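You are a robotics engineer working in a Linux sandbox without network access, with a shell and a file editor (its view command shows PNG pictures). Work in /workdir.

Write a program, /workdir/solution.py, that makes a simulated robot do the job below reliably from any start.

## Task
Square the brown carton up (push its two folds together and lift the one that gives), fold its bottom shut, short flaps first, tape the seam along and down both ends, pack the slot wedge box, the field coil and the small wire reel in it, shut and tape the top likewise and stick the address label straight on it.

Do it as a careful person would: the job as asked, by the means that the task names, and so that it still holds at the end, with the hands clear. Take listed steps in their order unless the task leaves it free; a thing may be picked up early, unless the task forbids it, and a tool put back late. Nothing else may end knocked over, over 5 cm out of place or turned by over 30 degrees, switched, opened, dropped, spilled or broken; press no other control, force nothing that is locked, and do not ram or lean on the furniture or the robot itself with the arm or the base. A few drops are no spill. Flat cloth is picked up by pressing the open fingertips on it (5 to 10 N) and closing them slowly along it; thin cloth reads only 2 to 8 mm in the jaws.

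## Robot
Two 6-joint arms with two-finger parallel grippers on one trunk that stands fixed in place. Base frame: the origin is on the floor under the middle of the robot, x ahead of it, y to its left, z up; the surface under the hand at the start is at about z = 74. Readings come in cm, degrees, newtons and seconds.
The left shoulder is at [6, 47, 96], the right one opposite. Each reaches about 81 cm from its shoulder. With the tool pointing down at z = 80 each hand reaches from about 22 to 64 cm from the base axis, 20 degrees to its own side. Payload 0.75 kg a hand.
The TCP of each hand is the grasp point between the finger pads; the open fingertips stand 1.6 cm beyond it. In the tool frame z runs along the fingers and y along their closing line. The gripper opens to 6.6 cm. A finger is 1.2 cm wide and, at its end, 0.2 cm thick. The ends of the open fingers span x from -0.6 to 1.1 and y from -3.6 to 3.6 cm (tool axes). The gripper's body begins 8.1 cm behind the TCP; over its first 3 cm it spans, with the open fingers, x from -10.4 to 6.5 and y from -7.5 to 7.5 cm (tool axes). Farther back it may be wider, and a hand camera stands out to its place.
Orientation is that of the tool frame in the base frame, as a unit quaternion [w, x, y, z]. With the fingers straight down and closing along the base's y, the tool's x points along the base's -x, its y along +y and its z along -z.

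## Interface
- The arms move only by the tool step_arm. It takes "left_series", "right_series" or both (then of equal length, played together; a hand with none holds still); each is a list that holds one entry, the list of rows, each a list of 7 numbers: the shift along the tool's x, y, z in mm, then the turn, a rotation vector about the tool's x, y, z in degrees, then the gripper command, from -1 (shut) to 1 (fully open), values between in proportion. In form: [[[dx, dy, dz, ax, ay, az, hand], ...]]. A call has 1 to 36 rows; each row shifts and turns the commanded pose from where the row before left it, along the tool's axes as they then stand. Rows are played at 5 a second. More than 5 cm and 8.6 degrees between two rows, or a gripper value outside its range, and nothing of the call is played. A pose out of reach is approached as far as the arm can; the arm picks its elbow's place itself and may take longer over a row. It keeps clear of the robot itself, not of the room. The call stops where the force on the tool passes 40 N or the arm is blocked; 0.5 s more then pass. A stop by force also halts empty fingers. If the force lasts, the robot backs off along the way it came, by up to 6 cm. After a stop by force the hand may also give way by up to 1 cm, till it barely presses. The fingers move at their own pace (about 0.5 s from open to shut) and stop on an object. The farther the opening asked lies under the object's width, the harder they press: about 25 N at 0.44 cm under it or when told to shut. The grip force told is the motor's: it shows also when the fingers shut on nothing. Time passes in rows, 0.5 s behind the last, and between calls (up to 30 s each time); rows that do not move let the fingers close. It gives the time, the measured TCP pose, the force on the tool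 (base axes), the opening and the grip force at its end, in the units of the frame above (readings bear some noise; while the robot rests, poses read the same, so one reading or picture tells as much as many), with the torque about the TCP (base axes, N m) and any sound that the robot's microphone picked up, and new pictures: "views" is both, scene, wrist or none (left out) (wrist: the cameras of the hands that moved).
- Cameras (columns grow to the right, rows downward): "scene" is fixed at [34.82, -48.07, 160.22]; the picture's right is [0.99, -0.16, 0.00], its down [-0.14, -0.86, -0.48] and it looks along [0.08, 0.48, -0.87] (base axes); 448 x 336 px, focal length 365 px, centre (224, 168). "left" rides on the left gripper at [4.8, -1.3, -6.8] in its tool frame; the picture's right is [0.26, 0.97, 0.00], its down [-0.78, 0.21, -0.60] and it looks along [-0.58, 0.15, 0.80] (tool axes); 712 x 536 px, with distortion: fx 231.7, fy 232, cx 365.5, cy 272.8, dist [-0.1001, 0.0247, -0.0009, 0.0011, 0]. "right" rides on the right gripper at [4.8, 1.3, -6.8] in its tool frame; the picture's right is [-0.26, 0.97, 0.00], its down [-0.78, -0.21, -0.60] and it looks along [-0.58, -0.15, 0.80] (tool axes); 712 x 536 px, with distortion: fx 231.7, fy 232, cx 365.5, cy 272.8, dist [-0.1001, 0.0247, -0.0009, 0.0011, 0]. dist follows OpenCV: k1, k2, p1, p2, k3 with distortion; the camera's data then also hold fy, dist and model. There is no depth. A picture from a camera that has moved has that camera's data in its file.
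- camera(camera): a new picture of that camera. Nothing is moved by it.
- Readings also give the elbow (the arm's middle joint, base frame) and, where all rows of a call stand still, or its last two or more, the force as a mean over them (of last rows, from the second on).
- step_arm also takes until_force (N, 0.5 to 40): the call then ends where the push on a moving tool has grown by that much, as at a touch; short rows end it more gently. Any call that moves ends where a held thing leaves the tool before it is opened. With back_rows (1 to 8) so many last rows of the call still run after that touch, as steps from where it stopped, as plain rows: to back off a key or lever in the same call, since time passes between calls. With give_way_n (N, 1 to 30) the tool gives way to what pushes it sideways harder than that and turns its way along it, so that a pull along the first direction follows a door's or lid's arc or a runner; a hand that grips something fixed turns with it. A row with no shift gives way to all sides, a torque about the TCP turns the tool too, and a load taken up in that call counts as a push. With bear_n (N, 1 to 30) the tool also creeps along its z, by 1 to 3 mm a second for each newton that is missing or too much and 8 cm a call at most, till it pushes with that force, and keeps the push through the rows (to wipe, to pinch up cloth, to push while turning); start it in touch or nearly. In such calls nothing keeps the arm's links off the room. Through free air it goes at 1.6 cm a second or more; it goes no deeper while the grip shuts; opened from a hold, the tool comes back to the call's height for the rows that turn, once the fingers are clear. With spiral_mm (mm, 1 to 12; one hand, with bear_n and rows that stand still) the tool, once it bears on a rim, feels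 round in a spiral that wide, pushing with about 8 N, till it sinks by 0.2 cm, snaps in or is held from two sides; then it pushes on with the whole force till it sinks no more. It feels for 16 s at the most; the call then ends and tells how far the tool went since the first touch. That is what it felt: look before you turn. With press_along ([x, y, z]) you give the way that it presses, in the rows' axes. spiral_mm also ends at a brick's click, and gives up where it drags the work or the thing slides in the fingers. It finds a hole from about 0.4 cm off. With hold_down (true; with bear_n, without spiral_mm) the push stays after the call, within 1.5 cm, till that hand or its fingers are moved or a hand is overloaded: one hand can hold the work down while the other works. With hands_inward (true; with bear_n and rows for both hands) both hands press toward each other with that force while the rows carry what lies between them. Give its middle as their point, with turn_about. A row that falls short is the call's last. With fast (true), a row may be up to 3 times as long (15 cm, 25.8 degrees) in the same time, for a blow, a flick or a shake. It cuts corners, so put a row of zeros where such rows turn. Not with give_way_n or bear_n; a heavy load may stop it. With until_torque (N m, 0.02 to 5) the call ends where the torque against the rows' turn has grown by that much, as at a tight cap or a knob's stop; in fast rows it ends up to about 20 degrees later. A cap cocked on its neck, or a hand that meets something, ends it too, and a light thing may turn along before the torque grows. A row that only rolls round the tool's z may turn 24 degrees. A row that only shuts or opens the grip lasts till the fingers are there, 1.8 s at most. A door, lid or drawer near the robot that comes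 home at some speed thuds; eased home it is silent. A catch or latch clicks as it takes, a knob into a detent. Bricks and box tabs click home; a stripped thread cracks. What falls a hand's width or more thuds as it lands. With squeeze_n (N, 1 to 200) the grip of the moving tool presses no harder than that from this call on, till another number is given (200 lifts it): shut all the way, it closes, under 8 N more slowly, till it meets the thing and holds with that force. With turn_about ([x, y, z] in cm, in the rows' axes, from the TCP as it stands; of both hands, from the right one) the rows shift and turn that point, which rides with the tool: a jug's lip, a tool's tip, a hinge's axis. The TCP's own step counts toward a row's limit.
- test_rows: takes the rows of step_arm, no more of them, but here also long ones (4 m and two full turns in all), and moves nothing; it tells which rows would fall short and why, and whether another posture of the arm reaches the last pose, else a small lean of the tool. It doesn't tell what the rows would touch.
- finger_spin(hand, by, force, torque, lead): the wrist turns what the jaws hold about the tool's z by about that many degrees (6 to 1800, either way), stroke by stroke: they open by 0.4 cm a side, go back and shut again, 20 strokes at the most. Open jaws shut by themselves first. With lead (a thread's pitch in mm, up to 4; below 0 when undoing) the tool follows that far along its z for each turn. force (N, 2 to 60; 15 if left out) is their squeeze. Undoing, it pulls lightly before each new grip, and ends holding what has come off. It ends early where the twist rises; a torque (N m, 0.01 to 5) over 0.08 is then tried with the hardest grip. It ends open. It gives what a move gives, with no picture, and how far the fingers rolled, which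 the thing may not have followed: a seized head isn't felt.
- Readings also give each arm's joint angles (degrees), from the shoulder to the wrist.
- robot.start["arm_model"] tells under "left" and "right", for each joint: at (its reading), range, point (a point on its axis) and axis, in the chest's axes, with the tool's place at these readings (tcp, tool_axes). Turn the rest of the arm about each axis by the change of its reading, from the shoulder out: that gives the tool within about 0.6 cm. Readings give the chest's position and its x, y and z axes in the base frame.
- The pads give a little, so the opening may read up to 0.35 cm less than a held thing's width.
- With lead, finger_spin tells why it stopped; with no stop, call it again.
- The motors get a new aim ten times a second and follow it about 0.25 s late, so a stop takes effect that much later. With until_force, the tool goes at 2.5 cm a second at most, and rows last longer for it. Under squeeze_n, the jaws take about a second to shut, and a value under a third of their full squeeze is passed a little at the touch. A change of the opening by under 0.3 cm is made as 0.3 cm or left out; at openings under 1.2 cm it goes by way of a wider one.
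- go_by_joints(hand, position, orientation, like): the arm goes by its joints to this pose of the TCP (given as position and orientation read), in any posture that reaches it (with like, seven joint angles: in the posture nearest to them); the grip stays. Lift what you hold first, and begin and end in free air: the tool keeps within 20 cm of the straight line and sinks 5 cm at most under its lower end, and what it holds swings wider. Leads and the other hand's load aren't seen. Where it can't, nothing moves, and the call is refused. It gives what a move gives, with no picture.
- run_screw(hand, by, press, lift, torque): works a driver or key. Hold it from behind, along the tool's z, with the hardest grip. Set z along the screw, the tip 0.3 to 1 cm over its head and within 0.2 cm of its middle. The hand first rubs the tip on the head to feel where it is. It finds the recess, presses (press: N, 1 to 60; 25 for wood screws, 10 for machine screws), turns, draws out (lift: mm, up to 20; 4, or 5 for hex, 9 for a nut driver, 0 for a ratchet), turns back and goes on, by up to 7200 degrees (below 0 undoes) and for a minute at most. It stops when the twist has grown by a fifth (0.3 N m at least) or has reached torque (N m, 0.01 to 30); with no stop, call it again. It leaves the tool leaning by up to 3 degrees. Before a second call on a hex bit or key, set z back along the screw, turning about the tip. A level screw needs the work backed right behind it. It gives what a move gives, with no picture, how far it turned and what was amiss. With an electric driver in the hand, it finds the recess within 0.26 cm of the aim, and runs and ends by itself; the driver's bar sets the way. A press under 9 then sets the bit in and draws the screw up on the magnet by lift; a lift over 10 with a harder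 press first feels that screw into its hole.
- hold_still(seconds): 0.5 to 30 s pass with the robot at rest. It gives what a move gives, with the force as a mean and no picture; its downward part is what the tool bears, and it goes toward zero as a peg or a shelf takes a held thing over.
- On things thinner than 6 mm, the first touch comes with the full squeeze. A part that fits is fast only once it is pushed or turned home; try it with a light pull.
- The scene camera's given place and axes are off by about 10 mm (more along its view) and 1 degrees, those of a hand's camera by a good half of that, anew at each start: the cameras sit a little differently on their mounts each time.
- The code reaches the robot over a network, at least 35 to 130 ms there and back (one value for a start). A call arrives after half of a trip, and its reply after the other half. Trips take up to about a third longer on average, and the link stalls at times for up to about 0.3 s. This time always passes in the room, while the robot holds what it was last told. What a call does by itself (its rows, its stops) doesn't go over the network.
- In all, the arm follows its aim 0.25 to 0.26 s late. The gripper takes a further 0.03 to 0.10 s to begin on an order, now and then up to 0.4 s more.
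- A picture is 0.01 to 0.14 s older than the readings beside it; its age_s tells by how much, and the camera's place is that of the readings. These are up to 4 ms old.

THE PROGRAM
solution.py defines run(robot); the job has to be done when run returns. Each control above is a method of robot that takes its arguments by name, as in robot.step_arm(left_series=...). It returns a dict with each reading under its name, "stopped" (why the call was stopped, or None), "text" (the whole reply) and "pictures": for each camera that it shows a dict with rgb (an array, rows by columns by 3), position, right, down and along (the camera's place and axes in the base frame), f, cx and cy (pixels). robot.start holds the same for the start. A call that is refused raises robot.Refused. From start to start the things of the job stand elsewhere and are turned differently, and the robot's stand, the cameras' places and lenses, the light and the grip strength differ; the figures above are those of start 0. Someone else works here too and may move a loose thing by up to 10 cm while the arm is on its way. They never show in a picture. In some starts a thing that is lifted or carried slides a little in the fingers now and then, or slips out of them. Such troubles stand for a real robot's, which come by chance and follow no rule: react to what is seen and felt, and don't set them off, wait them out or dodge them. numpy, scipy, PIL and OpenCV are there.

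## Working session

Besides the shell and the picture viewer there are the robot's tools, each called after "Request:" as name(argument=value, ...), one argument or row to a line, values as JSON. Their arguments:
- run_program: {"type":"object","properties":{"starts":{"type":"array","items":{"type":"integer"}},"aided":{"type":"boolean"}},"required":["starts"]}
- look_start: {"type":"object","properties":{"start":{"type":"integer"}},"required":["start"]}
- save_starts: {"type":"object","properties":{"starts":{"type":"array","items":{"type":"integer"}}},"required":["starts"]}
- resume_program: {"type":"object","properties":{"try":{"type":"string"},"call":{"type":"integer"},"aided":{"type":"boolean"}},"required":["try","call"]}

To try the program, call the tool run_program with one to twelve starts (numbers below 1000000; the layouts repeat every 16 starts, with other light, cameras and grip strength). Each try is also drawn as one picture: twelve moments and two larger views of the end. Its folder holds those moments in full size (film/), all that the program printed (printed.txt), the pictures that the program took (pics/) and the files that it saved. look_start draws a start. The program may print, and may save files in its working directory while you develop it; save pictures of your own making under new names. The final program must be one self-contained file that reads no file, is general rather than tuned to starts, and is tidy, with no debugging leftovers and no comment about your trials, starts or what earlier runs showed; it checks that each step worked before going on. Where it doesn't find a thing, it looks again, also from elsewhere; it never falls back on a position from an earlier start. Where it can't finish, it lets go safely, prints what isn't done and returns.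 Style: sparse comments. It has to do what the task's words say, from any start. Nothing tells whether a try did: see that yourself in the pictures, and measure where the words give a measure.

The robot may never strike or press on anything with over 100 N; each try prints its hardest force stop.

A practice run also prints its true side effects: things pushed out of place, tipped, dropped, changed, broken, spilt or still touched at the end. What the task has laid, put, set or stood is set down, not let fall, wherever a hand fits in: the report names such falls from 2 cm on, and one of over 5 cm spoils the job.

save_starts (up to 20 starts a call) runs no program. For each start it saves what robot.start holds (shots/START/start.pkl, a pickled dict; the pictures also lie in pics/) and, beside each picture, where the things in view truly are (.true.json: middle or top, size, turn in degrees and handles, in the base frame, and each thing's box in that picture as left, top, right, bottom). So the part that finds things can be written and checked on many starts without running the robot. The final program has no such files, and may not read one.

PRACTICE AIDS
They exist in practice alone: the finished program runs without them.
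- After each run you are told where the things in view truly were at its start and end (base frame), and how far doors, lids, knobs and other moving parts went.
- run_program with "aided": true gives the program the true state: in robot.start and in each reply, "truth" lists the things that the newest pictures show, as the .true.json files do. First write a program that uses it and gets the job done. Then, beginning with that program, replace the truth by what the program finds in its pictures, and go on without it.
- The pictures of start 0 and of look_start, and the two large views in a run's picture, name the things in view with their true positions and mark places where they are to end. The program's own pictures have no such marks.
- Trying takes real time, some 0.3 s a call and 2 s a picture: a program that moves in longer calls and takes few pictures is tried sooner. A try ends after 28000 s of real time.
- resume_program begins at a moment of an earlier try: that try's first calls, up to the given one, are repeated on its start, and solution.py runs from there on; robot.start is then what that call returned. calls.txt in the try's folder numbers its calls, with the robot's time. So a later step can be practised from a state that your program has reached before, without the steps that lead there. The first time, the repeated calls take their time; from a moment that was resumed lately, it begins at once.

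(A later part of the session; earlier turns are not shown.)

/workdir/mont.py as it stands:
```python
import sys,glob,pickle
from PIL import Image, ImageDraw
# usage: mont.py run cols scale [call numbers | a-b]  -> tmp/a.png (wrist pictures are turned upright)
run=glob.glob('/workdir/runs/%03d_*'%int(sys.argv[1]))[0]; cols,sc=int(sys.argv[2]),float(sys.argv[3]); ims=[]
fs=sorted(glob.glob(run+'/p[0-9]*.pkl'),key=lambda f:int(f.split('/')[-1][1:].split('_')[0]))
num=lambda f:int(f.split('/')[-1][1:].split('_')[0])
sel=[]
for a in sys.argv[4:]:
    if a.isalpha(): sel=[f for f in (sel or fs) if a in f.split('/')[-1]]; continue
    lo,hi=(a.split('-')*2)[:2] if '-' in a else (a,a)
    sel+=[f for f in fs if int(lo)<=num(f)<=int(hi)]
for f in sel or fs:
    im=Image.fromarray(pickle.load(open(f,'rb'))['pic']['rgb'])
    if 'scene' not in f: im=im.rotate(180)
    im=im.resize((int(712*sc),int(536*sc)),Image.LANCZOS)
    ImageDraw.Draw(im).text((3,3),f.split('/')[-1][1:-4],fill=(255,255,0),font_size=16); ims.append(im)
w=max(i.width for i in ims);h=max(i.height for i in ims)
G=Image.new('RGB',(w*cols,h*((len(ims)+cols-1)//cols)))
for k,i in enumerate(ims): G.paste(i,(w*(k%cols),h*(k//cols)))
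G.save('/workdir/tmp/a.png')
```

View /workdir/tmp/a.png

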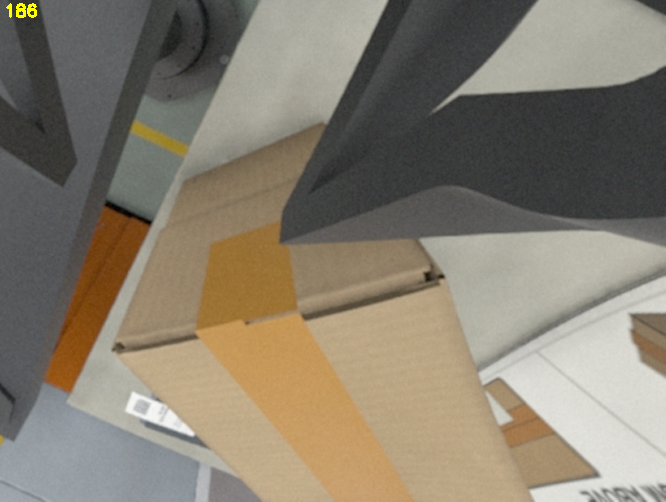

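```bash
cd /workdir; cp exp.py e050.py; ls; cat exp.py
```

```text
__pycache__
core.py
dev.py
dry.py
e040.py
e041.py
e043.py
e045.py
e046.py
e047.py
e048.py
e050.py
exp.py
lib.py
mont.py
pics
pr.sh
runs
shots
solution.py
start0
tmp
from lib import *
def run(robot):
    g,spy=begin(robot,('046','a')); top=91.9; g.load['right']=GUNLOAD
    B=box_now(spy); print(B.p,heading(B.R[:,0]))
    def G(x,z,t,fx=0,fz=0): return gunat(B,x,top+z,t,0).pushing(B.R@vec(fx,0,-fz))
    def tau(t): return np.dot(g.last['right_wrist_torque'],B.R[:,1])+.2+.25*np.sin(np.radians(t))
    def wallF(t): return -tau(t)/(.2*np.cos(np.radians(t))+.034*np.sin(np.radians(t)))
    def read(): return B.inv()@(g.at('right')@GUNLOAD[2])-top*Z
    def step(*P,cam='left',bear=None,t=45,**k):
        if bear is not None:
            R=g.aim['right'].toward(P[-1],.5).R; k.update(bear_n=float(np.linalg.norm(bear)),press_along=[float(v) for v in R.T@B.R@unit(bear)])
        g.move(right=list(P),speed=5,**k); g.picture(cam); gunsay(g,spy,B); print('      F',np.round(wallF(t),1))
    def H(z,F=0,n=-4.8): return (B@tipat(vec(-1,n,top+z),hand_R('left',0,35,across=False,flip=True))).pushing(-F*Z)
    step(G(10,1.2,45,0,7),bear=(0,0,-2))
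    z0=read()[2]+tau(45)-1.2; print('z0',z0)
    step(G(13.5,1.2,48,0,7))
    g.learn('right',gain=1)
    x=read()[0]-2.8
    g.go(right=G(x+2.8,z0-.3,56))
    step(G(x,z0-.3,56,-8),t=56)
    for z in (-1.8,-3.2,-4.6): step(G(x,z0+z,56,-8),t=56)
    ck(g,'b')
    for t in (46,38,31,24): step(G(x,z0-4.6,t,-8),t=t)
    step(G(x+3,z0-4,35))
    g.go(right=[G(x+3,8,20),G(-5,12,0)+vec(0,-12,0)])
    ck(g,'c')
    g.go(left=[H(0),H(5,n=-9)]); g.travel(left=seeing('left',B@vec(21,-7,top+9),B@vec(10.5,0,top-1)))
    look(g,'left','scene')
```

```bash
cd /workdir; cat core.py; cat lib.py; cat dev.py; cat dry.py
```

```text
import numpy as np
import cv2
from scipy.spatial.transform import Rotation

HANDS = ("left", "right")
X, Y, Z = np.eye(3)
DOWN = np.diag([-1.0, 1.0, -1.0])


class Failed(Exception):
    pass


# ---------------------------------------------------------------- geometry

def vec(*a):
    return np.array(a, float)


def unit(v):
    v = np.asarray(v, float)
    return v / np.linalg.norm(v)


def rot(axis, degrees):
    return Rotation.from_rotvec(unit(axis) * degrees, degrees=True).as_matrix()


def rotvec(R):
    return Rotation.from_matrix(R).as_rotvec(degrees=True)


def from_rotvec(v):
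    return Rotation.from_rotvec(v, degrees=True).as_matrix()


def heading(v):
    return np.degrees(np.arctan2(v[1], v[0]))


def wrap(a, period=360.0):
    return (a + period / 2) % period - period / 2


def tool(z, y):
    """Tool axes with the fingers along z, closing as nearly as possible along y."""
    z = unit(z)
    y = unit(y - z * np.dot(y, z))
    return np.column_stack([np.cross(y, z), y, z])


class Pose:
    """A place and axes; for a hand also the force it is to push with there."""

    def __init__(self, p=(0, 0, 0), R=np.eye(3), push=(0, 0, 0)):
        self.p, self.R, self.push = np.array(p, float), np.array(R, float), np.array(push, float)

    def pushing(self, force):
        return Pose(self.p, self.R, force)

    def __matmul__(self, o):
        if isinstance(o, Pose):
            return Pose(self.p + self.R @ o.p, self.R @ o.R)
        return self.p + np.asarray(o, float) @ self.R.T

    def __add__(self, shift):
        return Pose(self.p + shift, self.R, self.push)

    def __sub__(self, shift):
        return Pose(self.p - shift, self.R, self.push)

    def inv(self):
        return Pose(-self.R.T @ self.p, self.R.T)

    def back(self, cm):
        return self + self.R[:, 2] * -cm

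    def turned(self, axis, degrees, about=None):
        about = self.p if about is None else about
        Q = rot(axis, degrees)
        return Pose(about + Q @ (self.p - about), Q @ self.R, self.push)

    def toward(self, o, t):
        return Pose(self.p + t * (o.p - self.p), self.R @ from_rotvec(t * rotvec(self.R.T @ o.R)),
                    self.push + t * (o.push - self.push))

    def gap(self, o):
        return np.linalg.norm(o.p - self.p), np.linalg.norm(rotvec(self.R.T @ o.R))


# ---------------------------------------------------------------- arms

UPPER, UPPER_BEND, FORE, HAND_LEN = 30.59, 11.2, 30.0, 20.0
LIMITS = np.array([[-175, 175], [-104, 70], [2, 178], [-175, 175], [-105, 126], [-175, 175]], float)


def side(hand):
    return 1 if hand == "left" else -1


def shoulder(hand):
    return vec(6, 47 * side(hand), 96)


def joints_for(hand, pose, near=None):
    """Joint angles that reach the pose: those next to `near`, else with the wrist bent the usual way."""
    s = -side(hand)
    w = pose.p - HAND_LEN * pose.R[:, 2] - shoulder(hand)
    d = np.linalg.norm(w)
    if d > UPPER + FORE - 0.05:
        return None
    az = heading(w)
    slope = np.degrees(np.arctan2(np.hypot(w[0], w[1]), w[2]))
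    a = np.degrees(np.arccos(np.clip((UPPER ** 2 + d * d - FORE ** 2) / (2 * UPPER * d), -1, 1)))
    b = np.degrees(np.arccos(np.clip((FORE ** 2 + d * d - UPPER ** 2) / (2 * FORE * d), -1, 1)))
    q2 = slope - a - UPPER_BEND
    M = (rot(Z, az) @ rot(Y, slope + b)).T @ pose.R
    bend = np.degrees(np.arccos(np.clip(M[2, 2], -1, 1)))
    r1, r2 = heading(M[:, 2]), np.degrees(np.arctan2(M[2, 1], -M[2, 0]))
    both = [vec(s * az, q2, slope + b - q2, wrap(s * r1 + k), m * bend, wrap(s * r2 + k))
            for k, m in ((0, 1), (180, -1))]
    if near is None:
        return both[0]
    for q in both:
        q[[3, 5]] = near[[3, 5]] + wrap(q[[3, 5]] - near[[3, 5]])
    return min(both, key=lambda q: np.abs(q - near)[3:].sum())


def arm_frames(hand, q):
    """Tool pose, and each joint's axis and a point on it."""
    s = -side(hand)
    R1 = rot(Z, s * q[0])
    elbow = shoulder(hand) + UPPER * (R1 @ rot(Y, q[1] + UPPER_BEND))[:, 2]
    R3 = R1 @ rot(Y, q[1] + q[2])
    wrist = elbow + FORE * R3[:, 2]
    R5 = R3 @ rot(Z, s * q[3]) @ rot(Y, q[4])
    axes = np.array([s * Z, R1[:, 1], R1[:, 1], s * R3[:, 2], R5[:, 1], s * R5[:, 2]])
    points = np.array([shoulder(hand), shoulder(hand), elbow, wrist, wrist, wrist])
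    return Pose(wrist + HAND_LEN * R5[:, 2], R5 @ rot(Z, s * q[5])), axes, points


def joint_room(q):
    return -99.0 if q is None else float(np.minimum(q - LIMITS[:, 0], LIMITS[:, 1] - q).min())


def swing(hand, q0, goal):
    """Poses from the joints q0 to the goal: the TCP goes straight while the wrist joints turn evenly."""
    q1 = joints_for(hand, goal)
    if joint_room(q1) < 0:
        raise Failed(f"the {hand} hand cannot reach {np.round(goal.p)}")
    p0, way = arm_frames(hand, q0)[0].p, []
    for t in np.linspace(0, 1, 13)[1:-1]:
        q = q0 + t * (q1 - q0)
        for _ in range(6):
            pose, axes, points = arm_frames(hand, q)
            J = np.radians(np.cross(axes[:3], pose.p - points[:3]).T)
            q[:3] += np.linalg.solve(J.T @ J + 0.003 * np.eye(3), J.T @ (p0 + t * (goal.p - p0) - pose.p))
            q[2] = max(q[2], 22)
        way.append(arm_frames(hand, q)[0])
    return way + [goal]


def grip_for(width):
    return float(np.clip(width / 3.3 - 1, -1, 1))


TIP = vec(0, 0, 1.6)
STICTION = vec(0.17, 0.62, 0.45, 0.17, 0.15, 0.13)
SAG = vec(0, 0.020, 0.023, 0.04, 0.035, 0.03)
GIVE = vec(0.787, 0.2, 0.2, 0.743, 0.35, 1.5) / 100


def command_for(hand, q, drift, push=(0, 0, 0), load=None):
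    """The pose to ask for so that the soft joints, moving the ways in `drift`, come to rest at q."""
    pose, axes, points = arm_frames(hand, q)
    lever = np.einsum("ij,ij->i", axes, np.cross(pose @ vec(-1.5, 0, -11) - points, -Z))
    torque = np.einsum("ij,ij->i", axes, np.cross(pose @ (TIP if load is None else load[2]) - points, push))
    if load is not None:
        torque += np.einsum("ij,ij->i", axes, np.cross(pose @ load[1] - points, load[0] * Z))
    return arm_frames(hand, q + STICTION * drift - SAG * lever + GIVE * torque)[0]


class Rig:
    """Turns wanted poses (aim) into rows, making up for the joints' sag and friction."""

    def __init__(self, robot):
        self.robot = robot
        self.last = robot.start
        self.grip = {h: 1.0 for h in HANDS}
        self.drift = {h: np.zeros(6) for h in HANDS}
        self.load = {h: None for h in HANDS}
        self.aim = {h: self.at(h) for h in HANDS}
        self.asked = {h: command_for(h, self.joints(h), 0) for h in HANDS}

    def at(self, hand):
        w, x, y, z = self.last[hand + "_orientation"]
        return Pose(self.last[hand + "_position"], Rotation.from_quat([x, y, z, w]).as_matrix())

    def joints(self, hand):
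        return np.delete(np.array(self.last[hand + "_joint angles"], float), 2)

    def width(self, hand):
        return self.last[hand + "_gripper_width"]

    def force(self, hand):
        return np.array(self.last[hand + "_wrist_force"], float)

    def lag(self, hand):
        return self.aim[hand].p - self.at(hand).p

    def call(self, name, **kw):
        self.last = getattr(self.robot, name)(**kw)
        return self.last

    def move(self, speed=12.0, spin=32.0, rest=0, **kw):
        """Play waypoints (left=..., right=...): each a Pose, a grip value or (Pose, grip)."""
        ways = {h: kw.pop(h) for h in HANDS if h in kw}
        ways = {h: w if isinstance(w, list) else [w] for h, w in ways.items() if w is not None}
        now = {h: (self.aim[h], self.grip[h]) for h in ways}
        steps = {h: [] for h in ways}
        for i in range(max(map(len, ways.values()))):
            goal, n = {}, 1
            for h, w in ways.items():
                item = w[min(i, len(w) - 1)]
                if isinstance(item, Pose):
                    item = (item, now[h][1])
                elif not isinstance(item, tuple):
                    item = (now[h][0], item)
                goal[h] = item
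                cm, deg = now[h][0].gap(item[0])
                newtons = np.linalg.norm(item[0].push - now[h][0].push)
                n = max(n, int(np.ceil(max(cm * 5 / speed, deg * 5 / spin, newtons / 5) - 1e-6)))
            for h in ways:
                steps[h] += [(now[h][0].toward(goal[h][0], (k + 1) / n), goal[h][1]) for k in range(n)]
            now = goal
        rows = {h: self.compensate(h, steps[h] + [now[h]] * rest) for h in ways}
        total = len(next(iter(rows.values())))
        size = int(np.ceil(total / np.ceil(total / 36)))
        for i in range(0, total, size):
            if not self.play({h: r[i:i + size] for h, r in rows.items()}, **kw):
                return False
        return True

    def compensate(self, hand, steps):
        q = joints_for(hand, self.aim[hand], self.joints(hand))
        q = self.joints(hand) if q is None else q
        drift, asked, out = self.drift[hand], self.asked[hand], []
        for pose, grip in steps:
            new = joints_for(hand, pose, q)
            if joint_room(new) < 0:
                raise Failed(f"the {hand} hand cannot reach {np.round(pose.p)}")
            drift = np.clip(drift + (new - q) / 0.12, -1, 1)
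            q, want = new, command_for(hand, new, drift, pose.push, self.load[hand])
            cm, deg = asked.gap(want)
            asked = asked.toward(want, 1 / max(1, cm / 4.95, deg / 8.5))
            out.append((asked, grip, pose, drift))
        return out

    def play(self, rows, **kw):
        for h, chunk in rows.items():
            poses = [self.asked[h]] + [row[0] for row in chunk]
            shifts = [a.inv() @ b for a, b in zip(poses, poses[1:])]
            kw[h + "_series"] = [[[float(v) for v in (*(10 * d.p), *rotvec(d.R), row[1])]
                                  for d, row in zip(shifts, chunk)]]
        reply = self.call("step_arm", views="none", **kw)
        cut = bool(reply["stopped"]) or "commanded pose" in reply["text"] or "out of reach" in reply["text"]
        for h, chunk in rows.items():
            self.asked[h], self.grip[h], self.aim[h], self.drift[h] = chunk[-1]
            if cut:
                self.aim[h] = self.at(h)
                self.asked[h] = command_for(h, self.joints(h), self.drift[h], load=self.load[h])
        return not cut

    def learn(self, *hands, gain=0.8):
        """In free air: take what is left of the error into the idea of the commanded pose."""
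        for h in hands:
            q = joints_for(h, self.at(h), self.joints(h))
            if q is not None:
                self.asked[h] = self.asked[h].toward(command_for(h, q, self.drift[h], load=self.load[h]), gain)
                self.aim[h] = self.at(h)

    def go(self, tol=None, **kw):
        """A move through free air; with tol, repeated until the readings are that near the goal."""
        hands = [h for h in HANDS if kw.get(h) is not None]
        done = self.move(**kw)
        goals = {h: self.aim[h] for h in hands}
        self.learn(*hands)
        for _ in range(3 if tol and done else 0):
            off = {h: g for h, g in goals.items()
                   if self.at(h).gap(g)[0] > tol or self.at(h).gap(g)[1] > 5 * tol}
            if not off:
                break
            self.move(**off)
            self.learn(*off)
        return done

    def travel(self, grip=None, **kw):
        """A free move that may turn the hands far."""
        for h in HANDS:
            if kw.get(h) is not None:
                way = swing(h, joints_for(h, self.aim[h], self.joints(h)), kw[h])
                kw[h] = [(pose, self.grip[h] if grip is None else grip) for pose in way]
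        return self.go(**{"speed": 20, "spin": 38, **kw})

    def picture(self, camera):
        return View(self.robot.camera(camera=camera)["pictures"][camera])


# ---------------------------------------------------------------- cameras

class View:
    """One picture with its lens and place."""

    def __init__(self, pic):
        self.rgb = np.asarray(pic["rgb"])
        U, _, V = np.linalg.svd(np.column_stack([pic["right"], pic["down"], pic["along"]]))
        self.pose = Pose(pic["position"], U @ V)
        self.K = np.array([[pic["f"], 0, pic["cx"]], [0, pic.get("fy", pic["f"]), pic["cy"]], [0, 0, 1.0]])
        self.dist = np.array(pic.get("dist", np.zeros(5)), float)

    def project(self, points):
        c = self.pose.inv() @ points
        depth = np.maximum(c[..., 2], 1e-3)
        x, y = c[..., 0] / depth, c[..., 1] / depth
        k1, k2, p1, p2, k3 = self.dist
        r = np.minimum(x * x + y * y, 9.0)
        s = 1 + r * (k1 + r * (k2 + r * k3))
        xd = x * s + 2 * p1 * x * y + p2 * (r + 2 * x * x)
        yd = y * s + p1 * (r + 2 * y * y) + 2 * p2 * x * y
        return np.stack([self.K[0, 2] + self.K[0, 0] * xd, self.K[1, 2] + self.K[1, 1] * yd], -1)

    def rays(self, pixels):
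        pixels = np.asarray(pixels, float)
        xy = cv2.undistortPointsIter(pixels.reshape(-1, 1, 2), self.K, self.dist, None, None,
                                     (cv2.TERM_CRITERIA_COUNT, 25, 0)).reshape(-1, 2)
        d = np.column_stack([xy, np.ones(len(xy))]) @ self.pose.R.T
        return (d / np.linalg.norm(d, axis=1, keepdims=True)).reshape(pixels.shape[:-1] + (3,))

    def on_level(self, pixels, z):
        d = self.rays(pixels)
        return self.pose.p + d * ((z - self.pose.p[2]) / d[..., 2:])

    def sample(self, points, image=None):
        uv = np.clip(self.project(points), -1e4, 1e4).astype(np.float32)
        return cv2.remap(self.rgb if image is None else image, uv[..., 0], uv[..., 1], cv2.INTER_LINEAR)
from dev import *
def tipat(p,R,off=(0,0,1.6)): return Pose(p-R@vec(*off),R)
def flat(spy):
    t=spy.truth['brown carton']; c=vec(*t['centre']); c[2]=74; return Pose(c,rot(Z,t['yaw']))
def pointing(z,cam):
    z=unit(z); return tool(z,np.cross(z,cam))
def clamp(c,yaw,lean,out,F=0,incl=45):
    """c middle between the fingertips; long axis e = y turned by yaw; lean<0: hands toward the robot"""
    Q=rot(Z,yaw)@rot(Y,lean); e=Q[:,1]; d=-Q[:,2]; a=np.radians(incl)
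    return {h:tipat(c+side(h)*(10.8+out)*e,pointing(-side(h)*e*np.cos(a)+d*np.sin(a),-d)).pushing(-side(h)*F*e) for h in HANDS}
def both(*steps): return {h:[s[h] for s in steps] for h in HANDS}
def qs(h,P,near=None):
    q=joints_for(h,P,near); return None if q is None else np.round(q)
def pinch2(c,yaw,roll,depth=1.3,beta=35,up=2.0,half=10.35):
    """c = middle of the tube; roll 0 = lying, bottom toward the robot; 90 = bottom up"""
    Q=Pose(c,rot(Z,yaw)@rot(Y,roll)); R=pointing(rot(Y,beta)@X,-Z)
    return {h:Q@Pose((-12.2+depth,side(h)*half,up),R) for h in HANDS}
ROLLER=vec(14.15,-5.05,0)
def gun_grip(gamma,at=-7.0,cam=1):
    """tool pose in the gun frame (a nose, b, c up)"""
    z=rot(Y,-gamma)@-Z
    return Pose((at,-1.67,0),pointing(z,-cam*X))
def gun_pose(p,e,tilt):
    """gun frame with the roller centre at p, travelling along e, handle tilted forward"""
    a=-(Z*np.cos(np.radians(tilt))+e*np.sin(np.radians(tilt))); c=np.cross(Z,e); R=np.column_stack([a,np.cross(c,a),c])
    return Pose(p-R@ROLLER,R)
def frame(c,phi):
    """box frame: x = travel e, y = toward the right hand (-n), z up"""
    return Pose(c,rot(Z,phi))
def box_now(spy):
    T=spy.truth; l,r=vec(*T['left wall']['centre']),vec(*T['right wall']['centre']); c=(l+r)/2; c[2]=0
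    return frame(c,heading(l-r)%360)
def hand_R(h,lean_e=0,lean_n=0,across=True,flip=False):
    """in the box frame: hand leaning toward +x by lean_e, toward its own side by lean_n"""
    R=tool(-Z,(-Y if across else side(h)*-X)*(-1 if flip else 1))
    return rot(X,side(h)*lean_n)@rot(Y,lean_e)@R
DRY='dry' in sys.argv[0]
def gunsay(g,spy,B=None):
    t=spy.fresh.get('blue tape gun')
    if t is None: print('   gun unseen'); return
    print('   gun',{k:t[k] for k in ('centre','yaw','tilt','handles') if k in t}, err(g,'right'), g.last['right_wrist_torque'])
    if B is not None:
        G=g.at('right')@GRIP.inv(); print('   read: centre',f1(G.p),'handle',f1(G@vec(-9.4,-1.67,0)),'roller in box',f1(B.inv()@(G@ROLLER)))
GRIP=gun_grip(45,-6,-1)
def true_roller(g,spy):
    t=spy.fresh.get('blue tape gun')
    if t is None: return None
    G=g.at('right')@GRIP.inv(); c=vec(*t['centre']); a=G.R@vec(-9.4,-1.67,0); b=vec(*t['handles'][0])-c
    w=np.cross(unit(a),unit(b)); R=from_rotvec(np.degrees(w))@G.R
    return c+R@ROLLER
def gunsay(g,spy,B):
    p=true_roller(g,spy); G=g.at('right')@GRIP.inv()
    print('      roller read',f1(B.inv()@(G@ROLLER)),'true',p is not None and f1(B.inv()@p),np.round(g.joints('right')),np.array(g.last['right_wrist_torque'])*10)
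CAM={'left':Pose((4.8,-1.3,-6.8),np.column_stack([unit((.26,.97,0)),unit((-.78,.21,-.6)),unit((-.58,.15,.8))])),
     'right':Pose((4.8,1.3,-6.8),np.column_stack([unit((-.26,.97,0)),unit((-.78,-.21,-.6)),unit((-.58,-.15,.8))]))}
def seeing(h,eye,target,up=Z,off=8):
    """tool pose with the camera at eye looking at target, camera side toward up"""
    d=unit(vec(*target)-vec(*eye)); y=unit(np.cross(d,up)); x=np.cross(y,d)
    R=np.column_stack([x,y,d])@rot(Y,off)
    return Pose(vec(*eye)-R@CAM[h].p,R)
def margin(h,P):
    d=60.59-np.linalg.norm(P.p-20*P.R[:,2]-shoulder(h)); q=joints_for(h,P)
    if q is None: return d
    return min(d,joint_room(q)/4,(q[4]-10)/3,(q[1]+15)/3)
def arc(B,h,top,ang,r=5.2,out=0,e=0,lean=35):
    a=np.radians(ang); F=4*min(1,ang/30)+(3 if ang>85 else 0)
    n=vec(0,side(h)*np.cos(a),-np.sin(a)); p=vec(e,-side(h)*(7.4-r*np.sin(a)),top-.2+r*np.cos(a))-(.6+out)*n
    return (B@tipat(p,hand_R(h,0,lean,across=False,flip=h=='left'))).pushing(B.R@n*F)
def gunat(B,x,z,tilt,y=0): return gun_pose(B@vec(x,y,z),B.R[:,0],tilt)@GRIP
GUNLOAD=(4.5,GRIP.inv()@vec(2,0,0),GRIP.inv()@ROLLER)
"""Development harness: logging, checkpoints."""
import sys, os, pickle, time, glob
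sys.path.insert(0, '/workdir')
import numpy as np
from core import *
np.set_printoptions(precision=1, suppress=True, linewidth=200)
STD = ('stops so far','clock','left_','right_','chest','right joints','left joints')
def f1(v): return '[' + ' '.join('%.1f' % x for x in v) + ']'

class Spy:
    def __init__(s, robot, n0=0):
        s._r = robot; s.n = n0; s.start = robot.start; s.Refused = robot.Refused; s.rig = None; s.truth = {}
        s.quiet = False; s.npic = 0; s.log = []
        s._truth(robot.start)
    def _truth(s, r):
        s.fresh = {t['name'].replace('brown carton ', ''): t for t in r.get('truth', [])}
        s.truth.update(s.fresh)
    def __getattr__(s, name):
        fn = getattr(s._r, name)
        def w(**kw):
            r = fn(**kw); s.n += 1
            s.reads = {**s.__dict__.get('reads', {}), **{k: v for k, v in r.items() if k not in ('pictures', 'text')}}
            if r.get('pictures'):
                s._truth(r)
                for c, p in r['pictures'].items():
                    pickle.dump(dict(pic=p, read=s.reads), open('p%03d_%s.pkl' % (s.n, c), 'wb'))
            hs = [h for h in HANDS if h + '_series' in kw or kw.get('hand') == h]
            extra = [l for l in r['text'].split('\n') if not l.startswith(STD)]
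            out = '#%d %s t=%s' % (s.n, name.replace('step_arm', 'mv'), r.get('clock'))
            if name == 'camera': out += ' ' + kw['camera']; extra = []
            for h in hs:
                out += ' | %s%s F[%.0f %.0f %.0f] w%.1f' % (h[0].upper(), f1(r[h + '_position']), *r[h + '_wrist_force'], r[h + '_gripper_width'])
            extra = [e[:150] for e in extra if not e.startswith('pictures')]
            if (not s.quiet and name != 'camera') or extra: print(out, *extra, flush=True)
            return r
        return w
    def angles(s):
        return ' '.join('%s=%.4g' % (''.join(w[0] if i else w[:2] for i, w in enumerate(k.split())), t['now']) for k, t in sorted(s.fresh.items()) if 'now' in t and abs(t['now']) > .9) + ' | ' + ' '.join('%s %s yaw %.0f tilt %.0f' % (k[-6:], f1(t['centre']), t['yaw'], t['tilt']) for k, t in s.fresh.items() if k in ('brown carton', 'blue tape gun'))

def begin(robot, resume=None):
    """resume=(run folder prefix, checkpoint name)"""
    if resume is None:
        spy = Spy(robot); rig = Rig(spy); rig.mem = {}
    else:
        d = pickle.load(open(glob.glob('/workdir/runs/%s*/ck_%s.pkl' % resume)[0], 'rb'))
        spy = Spy(robot, d['n']); rig = Rig.__new__(Rig); rig.__dict__.update(d['rig']); rig.robot = spy
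        rig.__dict__.setdefault('load',{h:None for h in HANDS})
        spy.truth = {**d['truth'], **spy.truth}
    return rig, spy

def ck(rig, name):
    d = {k: v for k, v in rig.__dict__.items() if k != 'robot'}
    d['last'] = {k: v for k, v in d['last'].items() if k != 'pictures'}
    pickle.dump(dict(n=rig.robot.n, rig=d, truth=rig.robot.truth), open('ck_%s.pkl' % name, 'wb'))
    print('== checkpoint', name, 'call', rig.robot.n, flush=True)

def err(rig, h):
    a, m = rig.aim[h], rig.at(h)
    return '%s err %s %s q %s' % (h, f1(m.p - a.p), f1(rotvec(m.R @ a.R.T)), np.round(rig.joints(h)))

def look(rig, *cams):
    for c in cams or ('scene',): rig.picture(c)
    print('   #%d' % rig.robot.n, rig.robot.angles(), flush=True)

def loadpic(run, n):
    f = glob.glob('/workdir/runs/%03d_*/p%03d_*.pkl' % (run, n))[0]
    d = pickle.load(open(f, 'rb')); return View(d['pic']), d['read']
def readpose(r, h):
    w, x, y, z = r[h + '_orientation']; return Pose(r[h + '_position'], Rotation.from_quat([x, y, z, w]).as_matrix())
def plane(view, o, a, b, ra, rb, sc, gamma=1, step=2):
    """picture resampled on the plane o + a*s + b*t, with a grid"""
    S, T = np.meshgrid(np.arange(ra[0], ra[1], 1 / sc), np.arange(rb[0], rb[1], 1 / sc))
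    im = view.sample(o + S[..., None] * a + T[..., None] * b)
    im = np.ascontiguousarray((255 * (im / 255.) ** gamma).astype(np.uint8))
    ov = im.copy()
    for s in range(int(np.ceil(ra[0] / step)) * step, int(ra[1]), step):
        x = int((s - ra[0]) * sc); cv2.line(ov, (x, 0), (x, 9999), (0, 255, 0), 1); cv2.putText(im, str(s), (x + 2, 12), 0, .4, (255, 255, 0))
    for t in range(int(np.ceil(rb[0] / step)) * step, int(rb[1]), step):
        y = int((t - rb[0]) * sc); cv2.line(ov, (0, y), (9999, y), (0, 255, 0), 1); cv2.putText(im, str(t), (0, y - 2), 0, .4, (255, 255, 0))
    return np.where(ov.sum(2, keepdims=True) == 255, (im * .7 + ov * .3), im).astype(np.uint8)
def show(ims, cols=None, name='a'):
    cols = cols or len(ims); h = max(i.shape[0] for i in ims); w = max(i.shape[1] for i in ims)
    G = np.zeros((h * ((len(ims) + cols - 1) // cols), w * cols, 3), np.uint8)
    for k, i in enumerate(ims): G[h * (k // cols):h * (k // cols) + i.shape[0], w * (k % cols):w * (k % cols) + i.shape[1]] = i if i.ndim == 3 else i[..., None]
    cv2.imwrite('/workdir/tmp/%s.png' % name, G[..., ::-1])
def crops(run, items, sc=2, cols=None, gamma=1, flip=False):
    """items: (call, x0,y0,x1,y1) in the picture as mont.py shows it (wrist pictures turned by 180)"""
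    ims = []
    for n, x0, y0, x1, y1 in items:
        v, r = loadpic(run, n); im = v.rgb[::-1, ::-1] if flip else v.rgb
        im = cv2.resize(np.ascontiguousarray(im[y0:y1, x0:x1]), None, fx=sc, fy=sc, interpolation=cv2.INTER_CUBIC)
        im = (255 * (im / 255.) ** gamma).astype(np.uint8)
        cv2.putText(im, str(n), (4, 16), 0, .55, (255, 255, 0), 2); ims.append(im)
    show(ims, cols)
"""Offline dry run of exp.py on ideal kinematics: python3 dry.py START"""
import sys, os, json, pickle, io, contextlib, traceback
sys.path.insert(0,'/workdir')
import dev, core
from core import *
class Mock:
    class Refused(Exception): pass
    def __init__(s,i):
        s.start=pickle.load(open(f'/workdir/shots/{i}/start.pkl','rb')); T={}
        for c in ('scene','left','right'):
            for t in json.load(open(f'/workdir/shots/{i}/pics/000_{c}.true.json'))['things']: T[t['name']]=t
        s.start['truth']=list(T.values()); s.r=dict(s.start); s.r['text']=''; s.pics=s.r.pop('pictures'); s.n=0; s.rows=0
        s.load(s.start)
    def load(s,r):
        s.r.update({k:v for k,v in r.items() if k not in('pictures','text')}); s.P={};s.q={}
        for h in HANDS:
            w,x,y,z=r[h+'_orientation']; s.P[h]=Pose(r[h+'_position'],Rotation.from_quat([x,y,z,w]).as_matrix()); s.q[h]=np.delete(r[h+'_joint angles'],2)
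    def out(s):
        s.n+=1; s.r['stopped']=None
        for h in HANDS:
            x,y,z,w=Rotation.from_matrix(s.P[h].R).as_quat(); s.r[h+'_position']=list(s.P[h].p); s.r[h+'_orientation']=[w,x,y,z]; s.r[h+'_joint angles']=list(np.insert(s.q[h],2,0))
        return dict(s.r)
    def step_arm(s,**kw):
        for h in HANDS:
            worst=(99,); jump=0
            for row in kw.get(h+'_series',[[]])[0]:
                assert np.linalg.norm(row[:3])<=50.01 and np.linalg.norm(row[3:6])<=8.6
                s.P[h]=s.P[h]@Pose(vec(*row[:3])/10,from_rotvec(row[3:6])); q=joints_for(h,s.P[h],s.q[h]); m=joint_room(q)
                if m<worst[0]: worst=(m,s.P[h].p,q)
                if q is not None: jump=max(jump,abs(q-s.q[h]).max()); s.q[h]=q
                s.r[h+'_gripper_width']=3.3*(row[6]+1)
            if worst[0]<4 or jump>22 or s.q[h][1]<-12: print('DRY call',s.n+1,h,'room/pos/q',*worst,'jump %.0f'%jump,file=sys.stderr)
        s.rows+=max(len(kw.get(h+'_series',[[]])[0]) for h in HANDS)
        return s.out()
    def go_by_joints(s,hand,position,orientation,like=None):
        w,x,y,z=orientation; s.P[hand]=Pose(position,Rotation.from_quat([x,y,z,w]).as_matrix())
        q=joints_for(hand,s.P[hand],s.q[hand] if like is None else np.delete(like,2))
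        if joint_room(q)<3: print('DRY jump',hand,q,file=sys.stderr)
        if q is not None: s.q[hand]=q
        return s.out()
    def hold_still(s,**kw): return s.out()
    def test_rows(s,**kw): return s.out()
    def camera(s,camera): s.n+=1; return dict(text='',pictures={camera:s.pics[camera]},truth=s.start['truth'])
if __name__=='__main__':
    os.makedirs('/workdir/tmp/dry',exist_ok=True); os.chdir('/workdir/tmp/dry')
    core.STICTION*=0; core.SAG*=0
    m=Mock(int(sys.argv[1])); b=dev.begin
    def begin(robot,resume=None):
        g,spy=b(robot,resume)
        if resume:
            m.load(g.last); m.n=spy.n; m.P=dict(g.aim); g.asked=dict(g.aim); d=pickle.load(open(dev.glob.glob('/workdir/runs/%s*/ck_%s.pkl'%resume)[0],'rb'))
            spy.truth=d['truth']; m.start['truth']=list(d['truth'].values()); print('resume at call',spy.n,file=sys.stderr)
        return g,spy
    dev.begin=begin
    import exp
    with contextlib.redirect_stdout(io.StringIO() if len(sys.argv)<3 else sys.stdout): exp.run(m)
    print('dry ok: calls',m.n,'rows',m.rows)
```

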